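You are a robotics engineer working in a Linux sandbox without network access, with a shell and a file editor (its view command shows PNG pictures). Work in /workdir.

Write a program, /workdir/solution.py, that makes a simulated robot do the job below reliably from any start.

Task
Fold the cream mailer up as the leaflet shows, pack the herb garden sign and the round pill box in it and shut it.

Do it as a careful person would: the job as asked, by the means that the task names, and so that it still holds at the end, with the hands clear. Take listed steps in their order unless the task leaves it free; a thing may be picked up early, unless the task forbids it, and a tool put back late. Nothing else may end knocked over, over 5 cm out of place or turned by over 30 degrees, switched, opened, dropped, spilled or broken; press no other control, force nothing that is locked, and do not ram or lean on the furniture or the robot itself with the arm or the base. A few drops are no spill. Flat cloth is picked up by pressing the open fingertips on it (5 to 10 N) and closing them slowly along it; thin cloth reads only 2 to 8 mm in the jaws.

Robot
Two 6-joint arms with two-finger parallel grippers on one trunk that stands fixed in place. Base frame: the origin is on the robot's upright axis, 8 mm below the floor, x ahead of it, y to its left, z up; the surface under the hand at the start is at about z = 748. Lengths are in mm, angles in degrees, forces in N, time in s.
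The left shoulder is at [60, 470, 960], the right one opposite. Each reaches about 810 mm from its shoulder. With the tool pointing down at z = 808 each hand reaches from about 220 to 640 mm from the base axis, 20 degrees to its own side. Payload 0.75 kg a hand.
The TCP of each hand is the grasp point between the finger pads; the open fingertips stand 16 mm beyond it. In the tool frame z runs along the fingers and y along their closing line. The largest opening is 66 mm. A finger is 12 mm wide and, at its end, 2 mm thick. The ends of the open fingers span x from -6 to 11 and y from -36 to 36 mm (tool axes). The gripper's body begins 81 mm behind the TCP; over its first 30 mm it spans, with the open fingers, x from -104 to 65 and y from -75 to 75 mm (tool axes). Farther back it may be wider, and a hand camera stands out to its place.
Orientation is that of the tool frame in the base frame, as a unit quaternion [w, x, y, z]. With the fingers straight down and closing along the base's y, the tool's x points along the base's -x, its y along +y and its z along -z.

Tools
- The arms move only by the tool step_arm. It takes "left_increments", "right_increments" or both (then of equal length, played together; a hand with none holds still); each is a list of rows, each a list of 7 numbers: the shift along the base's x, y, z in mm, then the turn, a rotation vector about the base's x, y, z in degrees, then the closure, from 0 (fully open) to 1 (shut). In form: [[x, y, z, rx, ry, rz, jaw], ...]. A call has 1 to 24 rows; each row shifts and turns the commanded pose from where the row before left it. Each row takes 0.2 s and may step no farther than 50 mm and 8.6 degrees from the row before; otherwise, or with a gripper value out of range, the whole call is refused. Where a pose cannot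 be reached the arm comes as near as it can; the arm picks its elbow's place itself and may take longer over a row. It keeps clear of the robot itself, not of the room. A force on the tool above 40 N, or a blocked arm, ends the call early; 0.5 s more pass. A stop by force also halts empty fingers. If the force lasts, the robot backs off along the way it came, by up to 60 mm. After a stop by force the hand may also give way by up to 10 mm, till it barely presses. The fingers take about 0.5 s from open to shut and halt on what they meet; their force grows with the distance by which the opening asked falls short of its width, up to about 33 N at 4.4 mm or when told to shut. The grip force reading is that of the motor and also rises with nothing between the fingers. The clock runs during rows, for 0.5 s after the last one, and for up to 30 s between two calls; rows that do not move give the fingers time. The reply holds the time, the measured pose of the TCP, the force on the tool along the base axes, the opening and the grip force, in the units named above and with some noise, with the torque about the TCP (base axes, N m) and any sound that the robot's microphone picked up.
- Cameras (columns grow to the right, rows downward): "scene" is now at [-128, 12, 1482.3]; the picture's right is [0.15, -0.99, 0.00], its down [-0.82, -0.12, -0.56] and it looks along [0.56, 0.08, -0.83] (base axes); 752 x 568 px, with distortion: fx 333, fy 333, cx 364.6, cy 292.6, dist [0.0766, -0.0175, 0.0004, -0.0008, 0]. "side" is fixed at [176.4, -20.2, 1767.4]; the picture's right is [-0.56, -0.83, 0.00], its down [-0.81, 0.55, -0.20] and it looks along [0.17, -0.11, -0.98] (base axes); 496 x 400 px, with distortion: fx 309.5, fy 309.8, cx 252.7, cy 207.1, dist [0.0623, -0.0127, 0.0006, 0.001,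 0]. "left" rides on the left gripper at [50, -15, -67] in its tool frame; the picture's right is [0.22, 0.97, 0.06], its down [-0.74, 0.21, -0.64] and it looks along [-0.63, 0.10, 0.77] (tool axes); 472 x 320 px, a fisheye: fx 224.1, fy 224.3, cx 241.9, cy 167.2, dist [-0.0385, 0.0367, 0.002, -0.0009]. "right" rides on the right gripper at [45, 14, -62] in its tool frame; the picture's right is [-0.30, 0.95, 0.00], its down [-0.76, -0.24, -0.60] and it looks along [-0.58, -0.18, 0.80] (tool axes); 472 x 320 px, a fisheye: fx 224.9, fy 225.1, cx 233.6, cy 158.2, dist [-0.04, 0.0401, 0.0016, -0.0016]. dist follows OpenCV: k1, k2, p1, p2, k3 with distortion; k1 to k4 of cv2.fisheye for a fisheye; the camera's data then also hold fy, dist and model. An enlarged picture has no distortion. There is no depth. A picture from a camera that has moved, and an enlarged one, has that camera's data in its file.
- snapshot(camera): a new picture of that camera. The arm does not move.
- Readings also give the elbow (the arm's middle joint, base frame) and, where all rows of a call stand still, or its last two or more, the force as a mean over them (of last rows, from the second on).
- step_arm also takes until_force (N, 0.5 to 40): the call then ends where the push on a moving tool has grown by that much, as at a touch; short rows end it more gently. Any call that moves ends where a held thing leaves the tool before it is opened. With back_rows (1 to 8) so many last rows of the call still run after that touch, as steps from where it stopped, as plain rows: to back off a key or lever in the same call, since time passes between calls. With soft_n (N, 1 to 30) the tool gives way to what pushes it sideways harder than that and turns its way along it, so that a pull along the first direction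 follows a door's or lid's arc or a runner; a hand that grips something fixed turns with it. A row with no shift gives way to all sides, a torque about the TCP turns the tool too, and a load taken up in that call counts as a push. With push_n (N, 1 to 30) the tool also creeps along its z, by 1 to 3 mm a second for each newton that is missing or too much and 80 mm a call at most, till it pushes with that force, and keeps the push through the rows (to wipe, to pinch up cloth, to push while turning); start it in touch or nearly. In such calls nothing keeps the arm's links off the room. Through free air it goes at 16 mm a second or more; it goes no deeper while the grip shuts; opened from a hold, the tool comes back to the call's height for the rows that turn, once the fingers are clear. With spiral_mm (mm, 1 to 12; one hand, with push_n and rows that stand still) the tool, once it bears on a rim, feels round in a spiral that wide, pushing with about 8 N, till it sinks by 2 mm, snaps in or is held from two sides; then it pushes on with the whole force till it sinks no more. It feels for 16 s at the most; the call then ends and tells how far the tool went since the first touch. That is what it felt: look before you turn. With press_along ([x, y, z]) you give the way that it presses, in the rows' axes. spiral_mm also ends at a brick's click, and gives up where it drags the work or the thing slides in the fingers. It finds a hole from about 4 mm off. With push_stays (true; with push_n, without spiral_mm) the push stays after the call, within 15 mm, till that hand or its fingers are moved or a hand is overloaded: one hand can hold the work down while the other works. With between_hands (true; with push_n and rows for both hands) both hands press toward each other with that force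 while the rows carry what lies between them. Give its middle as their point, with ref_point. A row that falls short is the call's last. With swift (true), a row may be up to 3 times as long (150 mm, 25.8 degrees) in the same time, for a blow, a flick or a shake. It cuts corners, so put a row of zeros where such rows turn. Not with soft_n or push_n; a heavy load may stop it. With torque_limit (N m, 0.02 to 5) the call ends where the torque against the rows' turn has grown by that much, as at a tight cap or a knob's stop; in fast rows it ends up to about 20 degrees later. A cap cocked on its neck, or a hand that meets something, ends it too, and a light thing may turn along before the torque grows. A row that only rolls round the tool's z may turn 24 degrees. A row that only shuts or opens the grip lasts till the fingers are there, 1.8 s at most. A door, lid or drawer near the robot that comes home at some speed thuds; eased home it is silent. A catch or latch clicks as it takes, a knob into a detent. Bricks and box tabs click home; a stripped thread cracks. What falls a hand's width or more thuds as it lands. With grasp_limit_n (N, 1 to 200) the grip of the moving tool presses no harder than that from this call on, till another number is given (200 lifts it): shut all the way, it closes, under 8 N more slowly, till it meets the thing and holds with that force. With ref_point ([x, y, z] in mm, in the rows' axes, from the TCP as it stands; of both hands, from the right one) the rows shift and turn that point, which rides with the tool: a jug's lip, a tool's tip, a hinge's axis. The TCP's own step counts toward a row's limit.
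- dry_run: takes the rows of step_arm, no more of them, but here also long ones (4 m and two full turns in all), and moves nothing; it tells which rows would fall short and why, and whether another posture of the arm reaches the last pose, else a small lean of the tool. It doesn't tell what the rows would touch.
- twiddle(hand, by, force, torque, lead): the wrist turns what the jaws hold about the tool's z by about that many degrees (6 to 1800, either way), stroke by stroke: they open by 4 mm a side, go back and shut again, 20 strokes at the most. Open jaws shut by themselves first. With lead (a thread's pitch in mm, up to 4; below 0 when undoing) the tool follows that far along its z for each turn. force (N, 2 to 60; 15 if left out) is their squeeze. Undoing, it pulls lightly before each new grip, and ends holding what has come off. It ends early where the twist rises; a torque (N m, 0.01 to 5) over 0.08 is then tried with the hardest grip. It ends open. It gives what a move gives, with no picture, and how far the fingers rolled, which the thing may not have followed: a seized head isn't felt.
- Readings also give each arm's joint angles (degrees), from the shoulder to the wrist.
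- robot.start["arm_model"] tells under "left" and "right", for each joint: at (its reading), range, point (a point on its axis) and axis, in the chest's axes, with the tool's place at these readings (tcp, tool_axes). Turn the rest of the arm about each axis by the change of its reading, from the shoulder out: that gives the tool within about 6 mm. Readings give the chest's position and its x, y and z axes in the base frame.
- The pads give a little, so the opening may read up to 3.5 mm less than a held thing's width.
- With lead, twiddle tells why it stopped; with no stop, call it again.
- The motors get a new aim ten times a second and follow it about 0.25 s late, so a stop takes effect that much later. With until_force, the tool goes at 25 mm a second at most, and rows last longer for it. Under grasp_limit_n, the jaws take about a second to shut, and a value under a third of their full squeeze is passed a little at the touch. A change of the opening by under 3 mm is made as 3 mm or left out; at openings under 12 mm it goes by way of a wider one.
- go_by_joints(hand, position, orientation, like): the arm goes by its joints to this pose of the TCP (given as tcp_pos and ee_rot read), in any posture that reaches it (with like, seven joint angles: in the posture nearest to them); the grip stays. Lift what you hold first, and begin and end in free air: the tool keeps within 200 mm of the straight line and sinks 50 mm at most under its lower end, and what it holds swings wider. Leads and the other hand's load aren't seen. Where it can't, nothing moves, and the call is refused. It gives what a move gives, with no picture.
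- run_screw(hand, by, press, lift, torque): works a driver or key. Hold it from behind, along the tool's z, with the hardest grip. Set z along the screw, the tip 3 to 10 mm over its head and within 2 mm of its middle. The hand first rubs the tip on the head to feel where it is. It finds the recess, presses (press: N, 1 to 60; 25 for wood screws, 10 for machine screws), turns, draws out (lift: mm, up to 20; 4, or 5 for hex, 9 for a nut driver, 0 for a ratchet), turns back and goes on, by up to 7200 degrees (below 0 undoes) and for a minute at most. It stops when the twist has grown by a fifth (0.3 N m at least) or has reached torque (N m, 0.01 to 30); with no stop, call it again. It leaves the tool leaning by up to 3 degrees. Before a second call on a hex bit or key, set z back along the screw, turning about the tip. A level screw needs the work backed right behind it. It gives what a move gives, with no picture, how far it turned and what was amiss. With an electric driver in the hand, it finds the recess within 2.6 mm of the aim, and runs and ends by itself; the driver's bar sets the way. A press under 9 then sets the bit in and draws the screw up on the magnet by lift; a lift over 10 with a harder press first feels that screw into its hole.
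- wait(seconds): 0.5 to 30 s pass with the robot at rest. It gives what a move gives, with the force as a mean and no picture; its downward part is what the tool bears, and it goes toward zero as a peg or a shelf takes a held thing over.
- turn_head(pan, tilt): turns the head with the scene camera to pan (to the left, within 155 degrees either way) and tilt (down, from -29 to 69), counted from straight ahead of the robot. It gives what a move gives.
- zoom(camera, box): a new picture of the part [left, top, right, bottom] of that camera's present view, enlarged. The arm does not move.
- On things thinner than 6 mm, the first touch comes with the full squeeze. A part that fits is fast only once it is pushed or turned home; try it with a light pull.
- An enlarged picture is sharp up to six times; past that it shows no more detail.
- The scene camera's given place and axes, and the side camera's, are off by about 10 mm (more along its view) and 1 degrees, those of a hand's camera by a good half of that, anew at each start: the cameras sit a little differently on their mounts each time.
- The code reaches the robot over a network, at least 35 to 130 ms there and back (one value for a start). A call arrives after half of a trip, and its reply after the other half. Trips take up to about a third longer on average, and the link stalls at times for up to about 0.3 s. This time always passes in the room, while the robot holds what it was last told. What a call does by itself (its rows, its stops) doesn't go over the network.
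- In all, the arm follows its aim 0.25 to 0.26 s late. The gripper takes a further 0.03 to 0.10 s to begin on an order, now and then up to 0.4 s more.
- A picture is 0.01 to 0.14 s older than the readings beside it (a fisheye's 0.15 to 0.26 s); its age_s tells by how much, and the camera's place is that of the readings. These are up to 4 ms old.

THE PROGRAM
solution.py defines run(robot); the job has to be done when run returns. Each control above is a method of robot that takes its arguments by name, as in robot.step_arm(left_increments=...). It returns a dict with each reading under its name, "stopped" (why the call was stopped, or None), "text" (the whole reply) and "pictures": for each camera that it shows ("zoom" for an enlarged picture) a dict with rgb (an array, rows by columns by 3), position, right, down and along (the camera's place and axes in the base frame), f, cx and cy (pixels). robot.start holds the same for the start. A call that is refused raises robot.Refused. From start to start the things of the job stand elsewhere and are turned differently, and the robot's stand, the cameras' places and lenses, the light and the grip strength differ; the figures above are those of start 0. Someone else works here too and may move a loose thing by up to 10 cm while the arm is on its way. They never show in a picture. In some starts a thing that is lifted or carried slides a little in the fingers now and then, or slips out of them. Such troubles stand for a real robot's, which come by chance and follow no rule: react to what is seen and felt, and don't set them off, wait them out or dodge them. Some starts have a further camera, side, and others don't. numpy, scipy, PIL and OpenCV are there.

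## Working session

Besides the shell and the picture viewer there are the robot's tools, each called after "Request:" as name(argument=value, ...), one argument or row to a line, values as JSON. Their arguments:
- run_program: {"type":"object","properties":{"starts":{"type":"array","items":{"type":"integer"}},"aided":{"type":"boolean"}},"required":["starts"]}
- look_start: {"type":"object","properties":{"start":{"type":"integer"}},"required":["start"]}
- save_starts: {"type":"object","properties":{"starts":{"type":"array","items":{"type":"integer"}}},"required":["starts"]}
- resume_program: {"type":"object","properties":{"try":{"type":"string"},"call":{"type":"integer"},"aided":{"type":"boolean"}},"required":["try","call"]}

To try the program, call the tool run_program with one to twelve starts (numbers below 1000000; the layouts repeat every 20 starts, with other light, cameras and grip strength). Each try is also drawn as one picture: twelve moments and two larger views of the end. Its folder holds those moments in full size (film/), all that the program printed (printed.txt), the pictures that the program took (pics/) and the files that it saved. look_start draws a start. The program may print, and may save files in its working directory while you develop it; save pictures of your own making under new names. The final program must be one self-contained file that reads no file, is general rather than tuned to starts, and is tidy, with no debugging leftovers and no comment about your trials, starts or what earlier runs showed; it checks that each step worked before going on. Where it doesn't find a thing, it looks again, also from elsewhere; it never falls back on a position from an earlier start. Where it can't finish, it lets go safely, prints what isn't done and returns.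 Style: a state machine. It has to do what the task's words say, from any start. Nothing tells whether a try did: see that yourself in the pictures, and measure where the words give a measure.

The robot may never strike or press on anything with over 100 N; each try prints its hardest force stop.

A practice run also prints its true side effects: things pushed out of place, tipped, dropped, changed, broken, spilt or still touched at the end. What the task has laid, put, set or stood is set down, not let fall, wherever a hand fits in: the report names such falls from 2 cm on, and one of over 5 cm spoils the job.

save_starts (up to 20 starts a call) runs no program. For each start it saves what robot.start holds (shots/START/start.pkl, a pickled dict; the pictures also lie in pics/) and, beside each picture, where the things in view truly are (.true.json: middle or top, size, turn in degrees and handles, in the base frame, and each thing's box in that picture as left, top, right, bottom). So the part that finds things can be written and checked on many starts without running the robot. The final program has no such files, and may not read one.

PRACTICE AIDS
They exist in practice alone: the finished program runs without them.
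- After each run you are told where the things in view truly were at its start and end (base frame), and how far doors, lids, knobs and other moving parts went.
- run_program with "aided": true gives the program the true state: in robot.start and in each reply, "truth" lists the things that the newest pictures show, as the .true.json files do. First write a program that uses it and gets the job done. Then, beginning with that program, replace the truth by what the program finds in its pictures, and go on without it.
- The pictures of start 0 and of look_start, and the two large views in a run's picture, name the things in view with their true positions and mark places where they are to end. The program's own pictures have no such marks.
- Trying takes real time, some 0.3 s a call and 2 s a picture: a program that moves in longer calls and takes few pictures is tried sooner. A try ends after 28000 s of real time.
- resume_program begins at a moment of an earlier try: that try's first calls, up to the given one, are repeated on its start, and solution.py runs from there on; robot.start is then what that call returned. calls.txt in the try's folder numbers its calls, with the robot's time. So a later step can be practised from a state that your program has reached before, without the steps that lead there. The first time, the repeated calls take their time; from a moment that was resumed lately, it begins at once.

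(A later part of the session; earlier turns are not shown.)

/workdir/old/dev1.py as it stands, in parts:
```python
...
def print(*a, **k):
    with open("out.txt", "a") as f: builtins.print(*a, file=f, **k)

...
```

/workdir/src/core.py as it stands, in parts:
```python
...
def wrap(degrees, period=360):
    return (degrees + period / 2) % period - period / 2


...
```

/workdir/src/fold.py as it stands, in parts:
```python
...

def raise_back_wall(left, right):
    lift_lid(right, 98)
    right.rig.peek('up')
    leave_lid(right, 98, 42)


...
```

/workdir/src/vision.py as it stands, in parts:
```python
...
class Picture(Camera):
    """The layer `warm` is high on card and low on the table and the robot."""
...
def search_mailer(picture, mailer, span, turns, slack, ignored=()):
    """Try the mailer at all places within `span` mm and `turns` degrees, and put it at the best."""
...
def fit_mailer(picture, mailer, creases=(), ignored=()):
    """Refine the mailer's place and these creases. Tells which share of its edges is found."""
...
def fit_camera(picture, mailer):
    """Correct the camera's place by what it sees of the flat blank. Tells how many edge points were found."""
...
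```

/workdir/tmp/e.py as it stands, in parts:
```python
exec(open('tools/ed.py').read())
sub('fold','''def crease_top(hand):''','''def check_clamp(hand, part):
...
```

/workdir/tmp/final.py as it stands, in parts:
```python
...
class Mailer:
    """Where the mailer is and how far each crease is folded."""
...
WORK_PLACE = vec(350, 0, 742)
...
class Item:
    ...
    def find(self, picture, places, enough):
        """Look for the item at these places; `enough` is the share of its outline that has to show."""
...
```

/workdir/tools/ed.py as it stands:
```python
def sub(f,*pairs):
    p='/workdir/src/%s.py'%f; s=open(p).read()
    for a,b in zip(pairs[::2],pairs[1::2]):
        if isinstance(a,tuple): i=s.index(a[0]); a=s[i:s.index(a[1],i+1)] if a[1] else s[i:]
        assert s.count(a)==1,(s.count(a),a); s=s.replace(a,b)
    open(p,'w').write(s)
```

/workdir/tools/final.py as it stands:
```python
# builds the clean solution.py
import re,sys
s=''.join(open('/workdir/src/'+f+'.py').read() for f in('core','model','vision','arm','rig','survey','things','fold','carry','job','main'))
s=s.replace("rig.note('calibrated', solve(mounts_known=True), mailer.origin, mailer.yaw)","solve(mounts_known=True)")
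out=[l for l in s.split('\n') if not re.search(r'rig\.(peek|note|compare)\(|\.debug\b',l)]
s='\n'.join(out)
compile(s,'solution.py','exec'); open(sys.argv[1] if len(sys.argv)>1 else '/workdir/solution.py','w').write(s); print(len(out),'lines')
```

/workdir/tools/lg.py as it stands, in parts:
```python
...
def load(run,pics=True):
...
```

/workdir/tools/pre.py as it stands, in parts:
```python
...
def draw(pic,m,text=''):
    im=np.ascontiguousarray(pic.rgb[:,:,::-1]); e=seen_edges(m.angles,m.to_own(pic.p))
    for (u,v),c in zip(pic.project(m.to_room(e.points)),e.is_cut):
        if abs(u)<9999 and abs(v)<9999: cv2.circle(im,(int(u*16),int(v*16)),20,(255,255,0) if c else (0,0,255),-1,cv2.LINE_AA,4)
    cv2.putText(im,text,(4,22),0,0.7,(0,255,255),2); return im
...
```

```bash
cd /workdir && sed -n 1400,1910p solution.py
```

```text
    return find_from_hand(eyes, hand, item, item.origin, 130)


def take(eyes, hand, item, table):
    """Come down on the item by stages, looking at it before each."""
    R, heights = best_grasp(hand, item, table), [130, 65]
    for _ in range(8):
        origin, yaw = item.origin, item.yaw
        if not look_closer(eyes, hand, item, R, heights):
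            raise Trouble("the %s is not where it was seen" % item.name)
        off, twist = np.linalg.norm(item.origin - origin), wrap(item.yaw - yaw, 180)
        if off > 15 or abs(twist) > 10:
            hand.home()
            R, heights = best_grasp(hand, item, table), [130, 65]
            continue
        R = turn(EZ, -SIDE[hand.name] * twist) @ R
        if heights[-1] < 40 and off < 4:
            break
        heights = [45, 30]
    else:
        raise Trouble("the %s does not stay in its place" % item.name)
    spot = hand.about(item.origin)
    spot.go(spot.at(EZ * 23, R, OPEN), spot.at(EZ * GRIP_HEIGHT, R, OPEN), speed=6)
    if spot.tip()[2] > GRIP_HEIGHT + 6:
        raise Trouble("a finger came down on the %s" % item.name)
    spot.go(spot.here(gap=0), spot.here(gap=0), grasp_limit_n=16)
    check_hold(hand, item)
    hand.load = item, R, item.origin
    spot.go(spot.here(EZ * 25), speed=10)
    check_hold(hand, item)
    return R


def release(hand, by=10):
    gap, hand.load = min(OPEN, hand.arm.width + by), None
    hand.go(hand.here(gap=gap), hand.here(gap=gap), grasp_limit_n=200)


def set_aside(hand, item, R, point):
    spot = hand.about(point)
    spot.go(spot.at(EZ * (GRIP_HEIGHT + 25), R), speed=20)
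    check_hold(hand, item)
    spot.go(spot.at(EZ * GRIP_HEIGHT, R), speed=6)
    release(hand)
    item.origin = point


def enter_box(hand, y, gap=0.0):
    hand.go(hand.at((-30, -150, 125), ACROSS, gap), hand.at((-3, y, 95), ACROSS, gap), free=True)


def put_in_box(eyes, hand, item, y, floor):
    """Set the held item down in the box, allowing for how it has slid in the fingers."""
    mailer, R = hand.mailer, turn(EX, y / 5) @ ACROSS
    enter_box(hand, y)
    check_hold(hand, item)
    held, x = mailer.to_room(hand.mirror @ hand.tip() - EZ * GRIP_HEIGHT), 0.0
    if find_from_hand(eyes, hand, item, held, 24, 0.6):
        slid, play = (item.origin - held) @ mailer.axes[:, 0], 45 - item.length * item.size / 2
        x = np.clip(np.clip(slid, -play, play) - slid, -10, 10)
    hand.go(hand.at((x, y * 0.75, 70), R), hand.at((x, y, floor + GRIP_HEIGHT + 2), R), speed=10)
    release(hand)
    gap = OPEN * (1 - hand.arm.jaw)
    hand.go(hand.at((0, y * 0.75, 70), R, gap), hand.at((-5, y / 2, 95), ACROSS, OPEN), hand.at((-5, y / 2, 95), ACROSS, OPEN), speed=15)


def lies_in_box(eyes, hand, item):
    """Look into the box from above."""
    mailer = hand.mailer
    if not find_from_hand(eyes, hand, item, mailer.origin + EZ * CARD, 70, 0.85):
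        return False
    return (abs(mailer.to_own(item.outline())[:, :2]) < (59, 88)).all()


# ----------------------------------------------------------------------------
# The job. Each state looks, does what is left of its step, checks it and names
# the next state; after a trouble the hands let go and the state begins anew.
# ----------------------------------------------------------------------------

# Where the hands pass low over the table, in the mailer's frame.
ROOM_FOR_LID = np.array([(200, -250, 0), (262, -250, 0), (262, -70, 0), (150, -125, 0)])
ROOM_FOR_WALLS = np.array([(x, s * y, 0) for x, y in ((-150, 100), (-120, 225), (-38, 335), (12, 335), (110, 185), (135, 130))
                           for s in (1, -1)])
# The right fingertips' place over the table, and the hand's lean, for looking round with the hands' cameras.
LOOKOUTS = (((330, -330, 170), (180, 22, 0)), ((330, -300, 170), (0, 12, 170)), ((400, -180, 170), (90, 5, 90)))


def side_panels(hand):
    return ["%s %s" % (hand.name, panel) for panel in ("outer", "top", "inner")]


class Job:
    def __init__(self, rig):
        self.rig, self.mailer = rig, Mailer(WORK_PLACE)
        self.hands = self.left, self.right = [Hand(rig, self.mailer, name) for name in HANDS]
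        self.items = [Item("herb garden sign", 79, 46, 6), Item("round pill box", 51, 51, 25.5)]
        self.eyes = self.table = None
        self.creased, self.locked = set(), set()

    # Looking

    def look(self, *changed):
        """Find the mailer again, and how far these creases are folded now."""
        mailer = self.mailer
        origin, yaw, angles = mailer.origin, mailer.yaw, dict(mailer.angles)
        for span, enough in ((20, 0.4), (140, 0.3)):
            seen = np.vstack(mailer.corners() + [mailer.to_room([(130, 0, 210), (0, -160, 100), (0, 160, 100)])])
            share = track(self.eyes.view(seen, span), mailer, changed, span)
            if share > enough:
                return [mailer.angles[name] for name in changed]
            mailer.origin, mailer.yaw = origin, yaw
            mailer.angles.update(angles)
        raise Trouble("the mailer is not seen well")

    def check(self, crease, least, *others):
        if self.look(crease, *others)[0] < least:
            raise Trouble("the crease of the %s panel stands at only %.0f degrees" % (crease, self.mailer.angles[crease]))

    def repeat(self, move, crease, least):
        """A fingertip may slip off the edge that it lifts, so it gets several goes."""
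        for _ in range(3):
            if self.look(crease)[0] >= least:
                return
            move(*self.hands)
        self.check(crease, least)

    def both_to(self, point, way):
        table = EZ * self.mailer.origin[2]
        self.rig.move({hand.name: [hand.about(table).at(point, lean(*way), OPEN)] * 2 for hand in self.hands}, 40)

    def views(self):
        """Pictures of the table: the head's, and then, as long as more are wanted, the hands'."""
        self.both_to((290, -400, 240), (90, 10, 90))
        self.eyes = self.eyes or Eyes(self.rig)
        yield self.eyes.view(WORK_AREA)
        for lookout in LOOKOUTS:
            self.hands_home()
            self.both_to(*lookout)
            yield from [self.eyes.from_hand(hand.arm) for hand in self.hands]

    def spots(self, item, picture, places):
        """Find an item in a picture; where only a part of it shows, a hand takes a closer look."""
        known = item.origin
        if item.find(picture, places, 0.86):
            return True
        if not item.find(picture, places, 0.66) or depth_in(self.table.top, item.origin) < -60:
            return False
        if known is not None and np.linalg.norm(item.origin - known) < 12:
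            return True
        hand = self.hand_for(item)
        self.hands_home()
        return look_closer(self.eyes, hand, item, best_grasp(hand, item, self.table), [130, 90])

    def find_items(self):
        missing = [item for item in self.items if not item.packed]
        if not missing:
            return
        places = level_grid((170, -540), (660, 540), self.mailer.origin[2]).reshape(-1, 3)
        for picture in self.views():
            self.table = self.table or Table(picture, self.mailer)
            for item in list(missing):
                if self.spots(item, picture, places):
                    self.table.leave_out(item)
                    missing.remove(item)
                    places = places[np.linalg.norm(places - item.origin, axis=1) > 40]
                else:
                    item.origin = None
            if not missing:
                break
        self.hands_home()
        if missing:
            raise Trouble("the %s is not to be seen" % missing[0].name)

    # Moving

    def hands_home(self):
        self.rig.move({hand.name: hand.way_home(100) for hand in self.hands}, 40)

    def free(self, hand):
        """Let go of the card, or put a held item back where it lay, and draw the hand back."""
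        hand.arm.aim = hand.arm.pose
        if hand.load and holds(hand, hand.load[0]):
            hand.home(100)
            set_aside(hand, *hand.load)
        release(hand, 20)
        hand.home(max(100, hand.tip()[2] + 50))
        for _ in range(2):
            hand.go(*hand.way_home(), free=True)

    def let_go(self):
        busy = sorted(self.hands, key=lambda hand: np.linalg.norm(hand.arm.push))
        for hand in busy * 3:
            if hand in busy:
                with suppress(Trouble):
                    self.free(hand)
                    busy.remove(hand)

    def hand_for(self, item):
        return self.left if item.origin[1] > -10 else self.right

    def way_to(self, x, y, yaw):
        """Places for the mailer from here to there, each drawn back as far as it has to be from the leaflet."""
        mailer, way = self.mailer, []
        outline = mailer.to_own(np.vstack(mailer.corners()))
        if mailer.angles["back"] < 30:
            outline = np.vstack([outline, (273, 0, 0)])
        for x, y, yaw in np.linspace((*mailer.origin[:2], mailer.yaw), (x, y, yaw), 9):
            place = Mailer((x, y, mailer.origin[2]), yaw)
            while way and place.origin[0] > x - 80 and self.table.clearance(place.to_room(outline)) < 18:
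                place.origin[0] -= 4
            way.append((place.origin, yaw))
        return way

    def wall_place(self):
        """Where the walls are folded: far enough out for a fingertip to stand on the table before the front wall."""
        x = next((x for x in range(392, 412, 4) if min(depth_in(self.table.top, (x - 135, y)) for y in (-15, 30)) > 0), 412)
        return x, -30, 0

    def clear_away(self, areas):
        """Set the items aside that lie in these areas. Tells whether there was one."""
        def room_at(point):
            return -max(depth_in(area, point) for area in areas)

        in_the_way = [item for item in self.items if not item.packed and min(map(room_at, item.outline())) < 8]
        for item in in_the_way:
            hand = self.hand_for(item)
            R = take(self.eyes, hand, item, self.table)
            outline = (item.outline() - item.origin)[::3]
            other, = (thing.origin for thing in self.items if thing is not item)

            def cost(spot):
                room = min(min(room_at(spot + corner), depth_in(self.table.top, spot + corner)) for corner in outline)
                room = min(room, np.linalg.norm(spot - other) - 90, self.table.clearance(spot[None]) - 70)
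                return 20 * (max(0, 25 - room) + awkwardness(hand, spot, R, self.table)) + np.linalg.norm(spot - item.origin)

            spots = [vec(x, y * SIDE[hand.name], self.mailer.origin[2]) for x in range(280, 560, 15) for y in range(200, 480, 15)]
            spot = min(spots, key=cost)
            set_aside(hand, item, R, spot)
            hand.home(100)
        return bool(in_the_way)

    def bring_to(self, goal, room=(), slack=1):
        """Slide the mailer to a place, with the items out of its way and out of the room that the hands need."""
        mailer = self.mailer
        for _ in range(6):
            self.find_items()
            self.look()
            way, (x, y, _) = self.way_to(*goal), self.wall_place()
            card = mailer.to_own(np.vstack(mailer.corners()))
            areas = [Mailer(*place).to_room(card[card[:, 2] < 25]) for place in way]
            if len(self.locked) < 2:
                areas += [ROOM_FOR_WALLS + (x, y, 0)] + [Mailer(*way[-1]).to_room(area) for area in room]
            if self.clear_away([hull(area) for area in areas]):
                continue
            if np.linalg.norm(way[-1][0] - mailer.origin) < 12 * slack and abs(way[-1][1] - mailer.yaw) < 4 * slack:
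                return
            if self.locked:
                haul(self.right, way)
            else:
                slide(self.hands, way, self.table)
        raise Trouble("the mailer does not slide to its place")

    def make_room(self):
        """See that the mailer is still about at its place, and that no item has come to lie in the hands' way."""
        self.bring_to(self.wall_place(), slack=2)

    # States

    def survey(self):
        mailer = self.mailer
        for picture in self.views():
            mailer.origin, mailer.yaw = WORK_PLACE, 0.0
            search_mailer(picture, mailer, 240, 180, 12)
            search_mailer(picture, mailer, 16, 6, 4)
            if fit_mailer(picture, mailer) > 0.3:
                break
        else:
            raise Trouble("the flat mailer is not to be seen")
        self.hands_home()
        picture = self.eyes.view(np.vstack(mailer.corners()), 30)
        track(picture, mailer, (), 40)
        fit_camera(picture, mailer)
        self.eyes.scene.p, self.eyes.scene.R = picture.p, picture.R
        calibrate(self.rig, self.eyes, mailer)
        self.hands_home()
        corners = np.vstack(mailer.corners())
        self.look()
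        if abs(np.vstack(mailer.corners()) - corners).max() > 4:
            raise Trouble("the mailer was moved while the arms were calibrated on it")
        return self.back_wall

    def back_wall(self):
        left, right = self.hands
        self.look("back")
        self.bring_to((355, -20, -15), [ROOM_FOR_LID])
        if self.look("back")[0] < 25:
            hold_for_lid(left)
            self.repeat(start_back_wall, "back", 6)
            raise_back_wall(left, right)
            self.check("back", 25)
        set_back_wall(left, right)
        left.home()
        self.check("back", 62)
        return self.front_wall

    def front_wall(self):
        left, right = self.hands
        self.look("front")
        self.bring_to(self.wall_place())
        if self.look("front")[0] < 7:
            hold_for_front(left)
            self.repeat(start_front_wall, "front", 7)
        raise_front_wall(left, right)
        left.home()
        self.check("front", 62)
        return self.ears

    def ears(self):
        self.make_room()
        for hand, holder in (self.hands[::-1], self.hands):
            ears = ["%s %s ear" % (hand.name, wall) for wall in ("back", "front")]
            if min(self.look(*ears)) > 78:
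                continue
            holder.press(0, -118, lean(90, 40, 90))
            self.look()
            for wall, ear in zip(("back", "front"), ears):
                if self.mailer.angles[ear] < 78:
                    fold_ear(hand, wall)
                    self.check(ear, 78)
            self.hands_home()
        return self.right_side

    def is_rolled(self, hand):
        """A side wall stands upright by itself only when its tabs are in their slots."""
        outer, top, inner = side_panels(hand)
        self.mailer.angles.update({outer: 90, top: 80, inner: 100, hand.name + " front ear": 89, hand.name + " back ear": 89})
        self.look()
        if shows_table_beside(self.eyes.view(self.mailer.origin, 160), self.mailer, SIDE[hand.name]):
            return True
        self.look(outer, top, inner)
        return False

    def crease_side(self, hand, holder):
        outer, top, inner = side_panels(hand)
        angles = self.mailer.angles
        if angles[outer] < 25:
            if angles[inner] + angles[top] + 2 * angles[outer] < 10:
                start_side(hand, holder)
                self.look(outer, inner)
                if angles[inner] + angles[top] + 2 * angles[outer] < 10:
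                    raise Trouble("the %s side flap still lies flat" % hand.name)
            raise_side(hand)
            self.check(outer, 25, inner)
        crease_top(hand)
        self.check(outer, 15, top)
        if angles[top] + angles[inner] < 42:
            raise Trouble("the crease on top of the %s side wall has not given" % hand.name)
        self.creased.add(hand.name)

    def stand_walls_up(self, holder):
        """Pull the front and back walls upright: press on their ears and draw these together."""
        self.look("front", "back")
        press_ears(holder)
        drawn = np.zeros(2)
        for _ in range(3):
            walls = vec(*self.look("front", "back"))
            if walls.min() > 87:
                break
            drawn = np.minimum(drawn + np.clip(90 - walls, 0, 6), 9)
            holder.go(*[on_ears(holder, 92, 16, 0, *drawn)] * 3)

    def side_wall(self, hand, holder):
        """Till one side is locked, the other hand keeps the front and back walls upright. Without a click, a wall is pressed home twice."""
        rolled = hand.name in self.creased and self.is_rolled(hand)
        self.make_room()
        if self.locked:
            holder.go(holder.at((-30, -150, 120), ACROSS))
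            press_ridge(holder)
        if hand.name not in self.creased:
            if not self.locked:
                hold_floor(holder)
            self.look(*side_panels(hand)[::2])
            self.crease_side(hand, holder)
            if not self.locked:
                leave_box(holder)
        if not self.locked:
            self.stand_walls_up(holder)
        if min(self.look("front", "back")) < 82:
            raise Trouble("the front and back walls do not stand upright")
        del self.rig.heard[:]
        if rolled:
            hand.go(hand.at((-30, -150, 120), ACROSS))
        else:
            roll_side(hand)
        if "click" not in self.rig.heard:
            press_ridge(hand, 25)
        leave_box(hand)
        if self.locked:
            leave_box(holder)
        else:
            holder.go(holder.here(), holder.here((0, -20, 40)))
            holder.home()
        if not self.is_rolled(hand) or not (rolled or "click" in self.rig.heard):
            raise Trouble("the %s side wall's tabs have not clicked home" % hand.name)
        self.locked.add(hand.name)

    def right_side(self):
        self.side_wall(self.right, self.left)
        return self.left_side

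    def left_side(self):
        self.side_wall(self.left, self.right)
        return self.pack

    def pack(self):
        for item in self.items:
            if item.on_its_way and not item.packed:
                self.look()
                enter_box(self.right, 0, OPEN)
                item.packed = lies_in_box(self.eyes, self.right, item)
                leave_box(self.right)
        self.make_room()
        for item in self.items:
            if item.packed:
                continue
            hand = self.hand_for(item)
            take(self.eyes, hand, item, self.table)
            hand.home(100)
            check_hold(hand, item)
            item.on_its_way = True
            self.look()
            others = [(hand.mirror @ self.mailer.to_own(other.origin))[1] for other in self.items if other.packed]
            y = 31 if others and others[0] < 0 else -31
            put_in_box(self.eyes, hand, item, y, CARD + ITEM_HEIGHT * any(abs(other - y) < 42 for other in others))
            item.packed = lies_in_box(self.eyes, hand, item)
            leave_box(hand)
            if not item.packed:
                raise Trouble("the %s is not seen in the box" % item.name)
        return self.flaps

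    def flaps(self):
        self.make_room()
        if self.look("tuck")[0] < 50:
            hold_front(self.left, -22, 45)
            self.look()
            fold_tuck(self.right)
            leave_front(self.left)
            self.check("tuck", 50)
        for hand, holder in (self.hands[::-1], self.hands):
            if self.look(hand.name + " wing")[0] < 84:
                hold_front(holder, 40, 32)
                self.look()
                fold_wing(hand)
                leave_front(holder)
                self.check(hand.name + " wing", 84)
        return self.shut

    def is_shut(self):
        """Look at the box from both sides. If it is not shut, see how its lid stands."""
        self.mailer.angles.update({"lid": 90, "tuck": 90})
        track(self.eyes.view(np.vstack(self.mailer.corners()), 100), self.mailer, (), 100)
        self.rig.move({hand.name: [hand.at((-10, -165, 120), lean(90, 20, 90), OPEN)] * 2 for hand in self.hands})
        pictures = [self.eyes.from_hand(hand.arm) for hand in self.hands]
        self.hands_home()
        shut = [shows_shut(picture, self.mailer) for picture in pictures]
        if any(shut):
            return True
        self.mailer.angles["tuck"] = 60
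        search_crease(pictures, self.mailer, "lid")
        return False

    def shut(self):
        angles = self.mailer.angles
        self.hands_home()
        self.look(*(("lid", "tuck") if angles["lid"] < 35 else ()))
        if angles["lid"] < 66:
            hold_side(self.left)
            self.look()
            lid = bend_tuck(self.right)
            if lid < 36 and (self.look("lid", "tuck")[0] < lid - 10 or angles["tuck"] < 68):
                angles.update({"lid": 0, "tuck": 60})
                raise Trouble("the lid and its tuck flap do not follow the fingers")
            tuck_in(self.right, lid)
            self.left.go(self.left.here(), self.left.here((0, -20, 20)), *self.left.way_home()[2:])
        pressed = press_lid(self.right)
        if not self.is_shut() or not pressed:
            raise Trouble("the lid is not shut")
        return None


STEPS = {"survey": "find the flat mailer", "back_wall": "fold the back wall up", "front_wall": "fold the front wall up",
         "ears": "fold the four ears in", "right_side": "roll the right side wall", "left_side": "roll the left side wall",
         "pack": "pack the sign and the pill box", "flaps": "fold the lid's wings and tuck flap", "shut": "shut the lid"}
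TRIES_PER_STATE = 5


def run(robot):
    job = Job(Rig(robot))
    state, troubles = job.survey, 0
    while state and troubles < TRIES_PER_STATE:
        try:
            state, troubles = state(), 0
        except Trouble as trouble:
            print("Could not %s: %s." % (STEPS[state.__name__], trouble))
            job.let_go()
            troubles += 1
    if state:
        print("Not done: %s." % "; ".join(list(STEPS.values())[list(STEPS).index(state.__name__):]))
    else:
        print("The mailer is folded, packed and shut.")
```

```bash
cd /workdir && cat tools/pre.py; cat tools/lg.py; cat src/dev.py; ls runs/077_start136/pics | head -30; ls shots | head -50
```

```text
import sys; sys.path[:0]=['/workdir/tools']
for _f in('core','model','vision','arm','rig','survey','things','fold','carry','job','geom','dev'): exec(open(f'/workdir/src/{_f}.py').read())
from lg import load; from mont import mont
import pickle
np.set_printoptions(precision=2,suppress=True,linewidth=200)
import json,glob,time
def start_truth(s):
    T={}
    for f in sorted(glob.glob(f'/workdir/shots/{s}/pics/*.true.json')):
        j=json.load(open(f))
        for t in (j['things'] if 'things' in j else list(j.values())[0]): T[t['name']]=t
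    return T
def draw(pic,m,text=''):
    im=np.ascontiguousarray(pic.rgb[:,:,::-1]); e=seen_edges(m.angles,m.to_own(pic.p))
    for (u,v),c in zip(pic.project(m.to_room(e.points)),e.is_cut):
        if abs(u)<9999 and abs(v)<9999: cv2.circle(im,(int(u*16),int(v*16)),20,(255,255,0) if c else (0,0,255),-1,cv2.LINE_AA,4)
    cv2.putText(im,text,(4,22),0,0.7,(0,255,255),2); return im
def armof(r,h): A=Arm.__new__(Arm); A.__dict__.update(r['state'][h]); return A
def mailerof(r): m=Mailer((0,0,0)); m.__dict__.update(r['state']['mailer']); return m
import pickle,glob,cv2
def load(run,pics=True):
    run=str(run)
    if '.' in run: a,b=run.split('.'); d=f'/workdir/runs/{int(a):03d}_start{b}'
    else: d=glob.glob(f'/workdir/runs/{int(run):03d}_*')[0] if run.isdigit() else f'/workdir/runs/{run}'
    out=[]
    with open(d+'/log.pkl','rb') as f:
        while True:
            try: out.append(pickle.load(f))
            except (EOFError,pickle.UnpicklingError): break
    for r in out:
        for p in (r.get('pictures') or {}).values():
            if pics and p['rgb'].ndim<3: p['rgb']=cv2.imdecode(p['rgb'],1)
    return out

import pickle, time, json, builtins, traceback, os
np.set_printoptions(precision=1, suppress=True, linewidth=200)
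def say(*a, **k):
    with open("out.txt", "a") as f: builtins.print(*a, file=f, **k)
ab = lambda n: n.replace('left ','L').replace('right ','R').replace('front ear','fear').replace('back ear','bear')
def freeze(o):
    if isinstance(o, (Arm, Mailer, Item, Table, Camera, Eyes)):
        d = {k: v for k, v in o.__dict__.items() if k not in ('rig', 'data')}
        if 'rgb' in d: d['rgb'] = np.zeros(d['rgb'].shape[:2] + (0,))
        if 'obstacles' in d: d['obstacles'] = d['obstacles'].astype(np.int16)
        return {'__': type(o).__name__, **freeze(d)}
    if isinstance(o, dict): return {k: freeze(v) for k, v in o.items()}
    if isinstance(o, list): return [freeze(v) for v in o]
    return o
def thaw(o):
    if isinstance(o, dict):
        d = {k: thaw(v) for k, v in o.items()}
        if '__' not in d: return d
        c = globals()[d.pop('__')]; x = c.__new__(c); x.__dict__.update(d); return x
    return [thaw(v) for v in o] if isinstance(o, list) else o
class DevRig(Rig):
    def __init__(s, robot, state=None):
        s.T = {}; s.n = 0; s.t = 0; s.op = ''; s.shown = {}
        if state is None: Rig.__init__(s, robot)
        else: s.robot = robot; s.heard = []; s.arms = {h: thaw(state[h]) for h in HANDS}; s.n = state['n']; s.T = state['T']; s.shown = true_angles(s.T)
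        s.job = job = Job(s); s.mailer = job.mailer
        if state:
            job.mailer.__dict__.update(state['mailer']); job.__dict__.update(thaw(state['job']))
            if job.eyes: job.eyes.rig = s
        s.truth(robot.start)
    def truth(s, r):
        s.fresh = []
        for t in r.get("truth") or []:
            n = t["name"].replace("cream mailer ", ""); s.T[n] = t; s.fresh.append(n)
    def call(s, name, **kw):
        try: r = Rig.call(s, name, **kw)
        except Exception as e: say('   !! refused', e); raise
        s.n += 1; s.truth(r)
        extra = [l for l in r["text"].split("\n") if not l.startswith(("t:", "left_", "right_", "chest", "head", "stops so far")) and "joints allow" not in l]
        who = [f.name for f in traceback.extract_stack() if f.name not in ('move', 'go', 'call', 'view', 'peek')][-1]
        if extra and name == 'step_arm': say("   !!", s.n, who, [e[:200] for e in extra])
        s.t = r.get('t', s.t)
        P = {k: dict(p, rgb=cv2.imencode('.jpg', np.asarray(p['rgb']), [cv2.IMWRITE_JPEG_QUALITY, 97, cv2.IMWRITE_JPEG_SAMPLING_FACTOR, cv2.IMWRITE_JPEG_SAMPLING_FACTOR_444])[1]) for k, p in (r.get('pictures') or {}).items()}
        s.log(dict(r, pictures=P, call=name, args=kw, tag=s.op or who)); s.op = ''
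        return r
    def log(s, rec):
        rec['n'] = s.n
        rec["state"] = dict(n=s.n, T=s.T, mailer=s.mailer.__dict__, **freeze(s.arms))
        rec["state"]['job'] = freeze({k: v for k, v in s.job.__dict__.items() if k not in ('rig', 'mailer', 'hands', 'left', 'right')})
        with open("log.pkl", "ab") as f: pickle.dump(rec, f)
    def note(s, *a): say('    .', s.n, *[round(float(x), 2) if isinstance(x, (float, np.floating)) else x for x in a])
    def mark(s, op):
        say('#', s.n, 't=%.0f' % s.t, op); s.log(dict(call='mark', tag=op))
    def move(s, paths, speed=30, free=False, **o):
        Rig.move(s, paths, speed, free, **o)
        for h in paths:
            a = s.arms[h]; m = a.miss()[:3] @ s.mailer.axes
            if np.linalg.norm(m) > 9: say('   ', s.n, h[0], 'miss', m, 'F', a.force, 'w', a.width)
    def true_place(s):
        m = s.T.get("cream mailer")
        return 'off %s %.1f%s' % (s.mailer.to_own(np.array(m['centre']))[:2], wrap(m['yaw'] + 90 - s.mailer.yaw), ' TILT %s' % m['tilt'] if m.get('tilt') else '') if 'cream mailer' in s.fresh else ''
    def peek(s, tag=''):
        if not s.T or not PEEK: return
        s.op = tag; s.job.eyes.view(s.mailer.to_room([(-90, -190, 0), (-90, 190, 0), (130, 0, 130)]))
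        new = {n: a for n, a in true_angles(s.T).items() if abs(a - s.shown.get(n, 0)) > 1.5}; s.shown.update(new)
        say("   ==", s.n, tag, s.true_place(), " ".join("%s=%.0f" % (ab(n), a) for n, a in new.items()))
    def compare(s, changed, share):
        A = true_angles({n: s.T[n] for n in s.fresh}); m = s.mailer; s.shown.update(A)
        say("   look", s.n, '%.2f' % share, m.origin[:2], '%.0f' % m.yaw, s.true_place(), " ".join("%s=%.0f%s" % (ab(n), a, '/%.0f' % A[n] if abs(a - A.get(n, a)) > 1.5 else '') for n, a in m.angles.items() if n in changed or abs(a - A.get(n, a)) > 16))
PEEK = True
def run(robot):
    g = DevRig(robot, STATE); job = g.job; state = getattr(job, FIRST); fails = 0
    try:
        while state:
            g.mark(state.__name__)
            if state.__name__ == LAST: break
            try: state = state(); fails = 0
            except Trouble as e:
                say('TROUBLE', e); g.peek('trouble'); fails += 1; job.let_go()
                if fails >= TRIES: say('GIVE UP'); break
        else: g.mark('done')
    except Exception: say('CRASH', traceback.format_exc()[-700:])
000_left.json
000_left.png
000_right.json
000_right.png
000_scene.json
000_scene.png
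000_side.json
000_side.png
003_scene.json
003_scene.png
004_zoom.json
004_zoom.png
008_left.json
008_left.png
009_right.json
009_right.png
013_left.json
013_left.png
014_right.json
014_right.png
018_left.json
018_left.png
019_right.json
019_right.png
020_zoom.json
020_zoom.png
033_zoom.json
033_zoom.png
037_left.json
037_left.png
0
1
10
1006
11
12
13
14
15
16
17
18
19
2
21
23
26
27
29
3
31
33
34
38
4
46
5
58
6
7
8
9
```

```bash
cd /workdir && cat > tmp/s136.py <<'E'
exec(open('/workdir/tools/pre.py').read())
L=load('77.136'); ims=[]
for r in L:
    if r['n']>52: break
    for k,p in (r.get('pictures') or {}).items():
        if k!='zoom': continue
        pic=Picture(p); m=Mailer(WORK_PLACE)
        search_mailer(pic,m,240,180,12); a=(m.origin.copy(),m.yaw); search_mailer(pic,m,16,6,4); b=(m.origin.copy(),m.yaw); s=fit_mailer(pic,m)
        print(r['n'],r['tag'],a,b,m.origin,m.yaw,s, r['state']['T']['cream mailer']['centre'],r['state']['T']['cream mailer']['yaw']+90)
        ims.append(draw(pic,m,'%d %.2f'%(r['n'],s)))
cv2.imwrite('tmp/m.png',np.hstack([ims[0],ims[2]]))
E
python3 tmp/s136.py
```

```text
4 views (array([374.,  12., 742.]), np.float64(-24.324324324324323)) (array([378.,  20., 742.]), np.float64(-26.324324324324323)) [375.55  19.66 742.  ] -26.211258973625128 0.27848101265822783 [374.0, 13.0, 750.0] -26.0
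17 trouble (array([374.,  24., 742.]), np.float64(-24.324324324324323)) (array([378.,  24., 742.]), np.float64(-26.324324324324323)) [377.68  27.01 742.  ] -26.281281280875003 0.23295454545454544 [374.0, 13.0, 750.0] -26.0
27 views (array([374.,  12., 742.]), np.float64(-24.324324324324323)) (array([378.,  20., 742.]), np.float64(-26.324324324324323)) [375.6   20.12 742.  ] -26.299857600064694 0.2936708860759494 [374.0, 13.0, 750.0] -26.0
40 trouble (array([374.,  24., 742.]), np.float64(-24.324324324324323)) (array([378.,  24., 742.]), np.float64(-26.324324324324323)) [377.69  26.98 742.  ] -26.285856180000117 0.23579545454545456 [374.0, 13.0, 750.0] -26.0
50 views (array([374.,  12., 742.]), np.float64(-24.324324324324323)) (array([378.,  20., 742.]), np.float64(-26.324324324324323)) [375.47  19.51 742.  ] -26.209393821205136 0.27341772151898736 [374.0, 13.0, 750.0] -26.0
```

View /workdir/tmp/m.png

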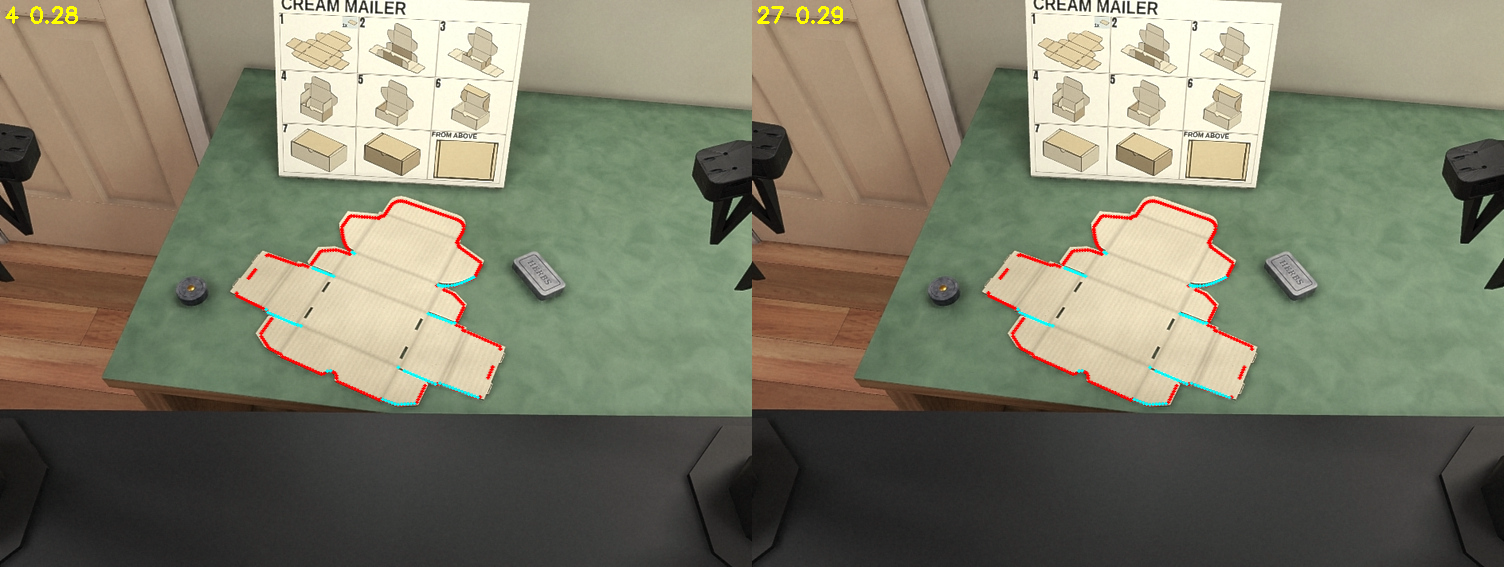

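```bash
cd /workdir && cat > tmp/s136.py <<'E'
exec(open('/workdir/tools/pre.py').read())
import os
def first(d,nmax):
    out=[]
    with open(d+'/log.pkl','rb') as f:
        while True:
            try: r=pickle.load(f)
            except Exception: break
            if r['n']>nmax: break
            for p in (r.get('pictures') or {}).values():
                if p['rgb'].ndim<3: p['rgb']=cv2.imdecode(p['rgb'],1)
            out.append(r)
    return out
for d in sorted(glob.glob('runs/07[467]_*')+glob.glob('runs/067_*')+glob.glob('runs/059_*')):
  for r in first(d,20 if '136' in d else 4):
    if r['tag'] not in('views','from_hand','<listcomp>'): continue
    for k,p in (r.get('pictures') or {}).items():
        pic=Picture(p); m=Mailer(WORK_PLACE)
        search_mailer(pic,m,240,180,12); search_mailer(pic,m,16,6,4); s=fit_mailer(pic,m); p0=pic.p.copy(); n=fit_camera(pic,m)
        T=r['state']['T']['cream mailer']
        bad=[]
        for dy in (90,180):
            q=Picture(p); w=Mailer(m.origin,m.yaw+dy); search_mailer(q,w,100,20,12); search_mailer(q,w,16,6,4); fit_mailer(q,w); bad.append(int(fit_camera(q,w)))
        print(d[5:],r['n'],k,(m.origin-T['centre']).round(),round(wrap(m.yaw-T['yaw']-90)),'%.2f'%s,n,bad,(pic.p-p0).round())
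E
time python3 tmp/s136.py
```

```text
059_start14 4 zoom [-5. -0.  8.] 1 0.77 297 [29, 157] [-7.  1. -1.]
059_start19 4 zoom [ 6. 13. 10.] 0 0.58 203 [29, 94] [ 2.  0. -6.]
059_start2 4 zoom [ 1. 17.  4.] -1 0.64 270 [31, 155] [-11.  21.  -5.]
059_start3 4 zoom [ 5.  6. -2.] 0 0.35 306 [30, 158] [  9.  10. -23.]
059_start7 4 zoom [-6. 10.  3.] -1 0.51 198 [24, 86] [-10.   4.   4.]
059_start8 4 zoom [-14. -22.   2.] -2 0.63 278 [31, 148] [-15.  -6. -12.]
067_start0 4 zoom [-7. 17. -7.] 0 0.70 246 [30, 138] [-10.   2.  -4.]
067_start1 4 zoom [11. -1. -5.] 1 0.30 259 [32, 150] [ 14. -10. -24.]
067_start10 4 zoom [-10.  15.   7.] -1 0.19 292 [34, 161] [-24.  21.  21.]
067_start4 4 zoom [-5. 18. -4.] 1 0.27 228 [49, 118] [-17.  -4.  19.]
067_start5 4 zoom [-11. -12.   0.] 1 0.40 308 [35, 165] [-16.  -6.  11.]
067_start6 4 zoom [10.  7. -5.] -1 0.30 306 [29, 161] [ 13.  14. -21.]
074_start104 4 zoom [-4. 15. -4.] 0 0.54 228 [31, 118] [ -0.  13. -13.]
074_start113 4 zoom [-4. 33.  9.] 1 0.62 219 [36, 109] [ 4. 17. -3.]
074_start121 4 zoom [-34.  -1.  -5.] 1 0.55 259 [35, 150] [-24. -10.  -9.]
074_start122 4 zoom [21. -7.  4.] 1 0.37 280 [28, 158] [ 16. -10. -11.]
074_start123 4 zoom [  6. -42.  -2.] 1 0.58 260 [36, 131] [ 10. -24.  -2.]
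074_start127 4 zoom [ 6. -6.  3.] 0 0.55 199 [30, 88] [ 7. -4. -2.]
074_start14 4 zoom [-5. -0.  8.] 1 0.75 297 [32, 157] [-7.  2. -1.]
074_start15 4 zoom [15. 11.  5.] 1 0.50 249 [31, 116] [18.  9. -5.]
076_start120 4 zoom [-12.  -4.  -7.] 0 0.64 249 [29, 139] [ 1. -7. -7.]
076_start122 4 zoom [21. -7.  4.] 1 0.38 276 [30, 156] [ 16. -10. -11.]
076_start125 4 zoom [  2. -22.   0.] 0 0.85 308 [29, 166] [  1. -11.   4.]
076_start126 4 zoom [-7.  8. -5.] 0 0.75 307 [28, 160] [ -4.   4. -10.]
076_start128 4 zoom [-2.  3.  2.] 0 0.61 278 [39, 148] [-12.  -6.  -5.]
076_start129 4 zoom [30.  0. -9.] -1 0.18 307 [38, 159] [ 37.  16. -32.]
076_start130 4 zoom [ -2. -10.   7.] 1 0.20 291 [38, 158] [-21.  -6.  31.]
076_start131 4 zoom [19.  8. -8.] 0 0.35 306 [28, 159] [ 18.  -1. -25.]
076_start132 4 zoom [-5. 23.  7.] 1 0.45 245 [35, 136] [-13.  11.  11.]
076_start134 4 zoom [-7. -4.  8.] -1 0.61 287 [31, 153] [-15.   6.  -1.]
077_start126 4 zoom [-7.  7. -5.] 0 0.81 307 [30, 160] [ -4.   4. -10.]
077_start129 4 zoom [30.  0. -9.] -1 0.18 307 [36, 159] [ 36.  16. -32.]
077_start131 4 zoom [19.  8. -8.] 0 0.36 306 [28, 159] [ 18.  -1. -25.]
077_start135 4 zoom [ 7. -5.  5.] 1 0.51 249 [28, 117] [ 10.  -0. -10.]
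077_start136 4 zoom [ 2.  7. -8.] 0 0.28 306 [35, 158] [ 17.  15. -26.]
077_start136 7 left [-160. -269.   -8.] 163 0.00 1 [0, 0] [-0.  0. -0.]
077_start136 8 right [-221.  -46.   -8.] 24 0.08 15 [1, 0] [-1. -2.  1.]
077_start136 11 left [-18.   9.  -8.] -3 0.28 221 [39, 125] [ 5. 17. -2.]
077_start136 12 right [40. 32. -8.] -9 0.14 52 [26, 40] [-5.  5. -3.]
077_start136 15 left [-1.  0. -8.] -2 0.53 233 [37, 124] [ 2.  7. -3.]
077_start136 16 right [17. 23. -8.] -6 0.16 260 [49, 38] [ -3.  25. -15.]
077_start137 4 zoom [ 9. 11. -4.] 0 0.80 306 [31, 160] [-0.  1.  1.]
077_start138 4 zoom [-0.  1.  7.] -1 0.37 245 [30, 106] [ 10.   5. -14.]
077_start139 4 zoom [-4. -1. 10.] 0 0.60 204 [32, 95] [-6. -8.  6.]
077_start144 4 zoom [ 1. -5. -4.] 0 0.44 228 [29, 118] [  3. -18. -25.]
077_start147 4 zoom [13. -9.  3.] 1 0.64 198 [27, 87] [ 1. -1. -0.]
real	1m57.372s
user	1m47.656s
sys	0m9.784s
```

```bash
cd /workdir && python3 - <<'E'
exec(open('tools/ed.py').read())
sub('job',"""            if fit_mailer(picture, mailer) > 0.3:
                break
""","""            fit_mailer(picture, mailer)
            if fit_camera(picture, mailer) > 150:
                break
""")
E
cat tools/ed.py; grep -n "def find_from_hand" -A5 src/carry.py; grep -n "def look(self" -A16 src/job.py; grep -n "spot = min(spots" -A3 src/job.py; python3 -m pyflakes --version
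```

```text
def sub(f,*pairs):
    p='/workdir/src/%s.py'%f; s=open(p).read()
    for a,b in zip(pairs[::2],pairs[1::2]):
        if isinstance(a,tuple): i=s.index(a[0]); a=s[i:s.index(a[1],i+1)] if a[1] else s[i:]
        assert s.count(a)==1,(s.count(a),a); s=s.replace(a,b)
    open(p,'w').write(s)
33:def find_from_hand(eyes, hand, item, middle, span, enough=0.79):
34-    found = item.find(eyes.from_hand(hand.arm), level_grid(middle - span, middle + span, middle[2]).reshape(-1, 3), enough)
35-    hand.rig.note(item.name, found, item.debug, item.origin, item.yaw, item.size)
36-    return found
37-
38-
30:    def look(self, *changed):
31-        """Find the mailer again, and how far these creases are folded now."""
32-        mailer = self.mailer
33-        origin, yaw, angles = mailer.origin, mailer.yaw, dict(mailer.angles)
34-        for span, enough in ((20, 0.4), (140, 0.3)):
35-            seen = np.vstack(mailer.corners() + [mailer.to_room([(130, 0, 210), (0, -160, 100), (0, 160, 100)])])
36-            share = track(self.eyes.view(seen, span), mailer, changed, span)
37-            self.rig.compare(changed, share)
38-            if share > enough:
39-                return [mailer.angles[name] for name in changed]
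40-            mailer.origin, mailer.yaw = origin, yaw
41-            mailer.angles.update(angles)
42-        raise Trouble("the mailer is not seen well")
43-
44-    def check(self, crease, least, *others):
45-        if self.look(crease, *others)[0] < least:
46-            raise Trouble("the crease of the %s panel stands at only %.0f degrees" % (crease, self.mailer.angles[crease]))
166:            spot = min(spots, key=cost)
167-            self.rig.note('aside', spot, cost(spot))
168-            set_aside(hand, item, R, spot)
169-            hand.home(100)
python3.13: No module named pyflakes
```

```bash
cd /workdir && python3 - <<'E'
s=open('tools/final.py').read()
s=s.replace("s='\\n'.join(out)\n","s='\\n'.join(out)\ns=re.sub(r'    found = (item\\.find.*)\\n    return found',r'    return \\1',s)\n")
open('tools/final.py','w').write(s)
E
python3 tools/final.py; grep -n "def find_from_hand" -A3 solution.py
cat > tools/lint.py <<'E'
import ast,collections,builtins
src=open('/workdir/solution.py').read(); t=ast.parse(src)
loads=collections.Counter(n.id for n in ast.walk(t) if isinstance(n,ast.Name) and isinstance(n.ctx,ast.Load))
attrs=collections.Counter(n.attr for n in ast.walk(t) if isinstance(n,ast.Attribute) and isinstance(n.ctx,ast.Load))
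for n in ast.walk(t):
    if isinstance(n,(ast.FunctionDef,ast.ClassDef)) and not loads[n.name] and not attrs[n.name] and not n.name.startswith('__'): print('unused def',n.name)
    if isinstance(n,ast.Attribute) and isinstance(n.ctx,ast.Store) and not attrs[n.attr]: print('unused attr',n.attr)
    if isinstance(n,ast.FunctionDef):
        L={x.id for x in ast.walk(n) if isinstance(x,ast.Name) and isinstance(x.ctx,ast.Load)}
        S={x.id for x in ast.walk(n) if isinstance(x,ast.Name) and isinstance(x.ctx,ast.Store)}|{a.arg for a in n.args.args}
        if S-L-{'_','self'}: print('unused local',n.name,S-L-{'_','self'})
defined={x.id for x in ast.walk(t) if isinstance(x,ast.Name) and isinstance(x.ctx,ast.Store)}|{x.name for x in ast.walk(t) if isinstance(x,(ast.FunctionDef,ast.ClassDef,ast.ExceptHandler))}|{x.arg for x in ast.walk(t) if isinstance(x,ast.arg)}|{(x.asname or x.name) for x in ast.walk(t) if isinstance(x,ast.alias)}
print('undefined',set(loads)-defined-set(dir(builtins)))
for n in t.body:
    if isinstance(n,ast.Assign):
        for x in ast.walk(n):
            if isinstance(x,ast.Name) and isinstance(x.ctx,ast.Store) and not loads[x.id]: print('unused global',x.id)
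print('longest line',max(map(len,src.split('\n'))))
E
python3 tools/lint.py; grep -nE "truth|debug|peek|open\(|#" solution.py | grep -v -- "-----" | cut -c1-170
```

```text
1911 lines
1383:def find_from_hand(eyes, hand, item, middle, span, enough=0.79):
1384-    return item.find(eyes.from_hand(hand.arm), level_grid(middle - span, middle + span, middle[2]).reshape(-1, 3), enough)
1385-
1386-
unused local raise_back_wall {'left'}
unused def run
unused attr force
undefined set()
longest line 144
115:# The mailer's die-cut. Its own frame: origin on the table under the middle of
116:# the floor, x toward the lid, y to the left, z up.
277:# Seeing. A model's edges are projected into a picture and moved till they lie
278:# on the picture's edges.
484:# The arms: where the hand truly is, and what to command to get it somewhere.
593:# Moves. They are written for the right hand in the mailer's frame; the left
594:# hand makes their mirror image.
663:                # A stop ends the push of both hands. Card that gives way in the jaws causes one too, and does no harm.
731:# The cameras, and their calibration and the arms' against the flat blank.
761:# The fingertips' place and the hand's lean for each calibration picture.
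766:# How far off they may be: the camera's mount, the joints' zeros, the shoulder's place, the joints' flex.
828:# The table and the things to be packed.
924:# Folding. Card springs back by about half, so a flap that has to stay is
925:# folded far past its place.
1063:# For each ear: its angle, the hand's lean (bearing, tilt) and the opening of the jaws.
1354:# Carrying the items.
1474:# The job. Each state looks, does what is left of its step, checks it and names
1475:# the next state; after a trouble the hands let go and the state begins anew.
1478:# Where the hands pass low over the table, in the mailer's frame.
1482:# The right fingertips' place over the table, and the hand's lean, for looking round with the hands' cameras.
1498:    # Looking
1572:    # Moving
1665:    # States
```

```bash
cd /workdir && python3 - <<'E'
exec(open('tools/ed.py').read())
sub('fold',"def raise_back_wall(left, right):","def raise_back_wall(right):")
sub('job',"            raise_back_wall(left, right)","            raise_back_wall(right)")
s=open('tools/final.py').read()
s=s.replace(r"|\.debug\b'",r"|\.debug\b|self\.force = '")
open('tools/final.py','w').write(s)
E
grep -n "raise_back_wall" -r src tools | head; grep -n "def raise_back_wall" -A5 src/fold.py; python3 tools/final.py; python3 tools/lint.py
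```

```text
src/fold.py:97:def raise_back_wall(right):
src/job.py:230:            raise_back_wall(right)
tools/pv.py:39:for e in (('start_back_wall',['back'],{'back':6}),('raise_back_wall',['back'],{'back':38}),('set_back_wall',['back'],{'back':71}),('start_front_wall',['front'],{'front':12}),('raise_front_wall',['front'],{'front':70}),
97:def raise_back_wall(right):
98-    lift_lid(right, 98)
99-    right.rig.peek('up')
100-    leave_lid(right, 98, 42)
101-
102-
1910 lines
unused def run
undefined set()
longest line 144
```

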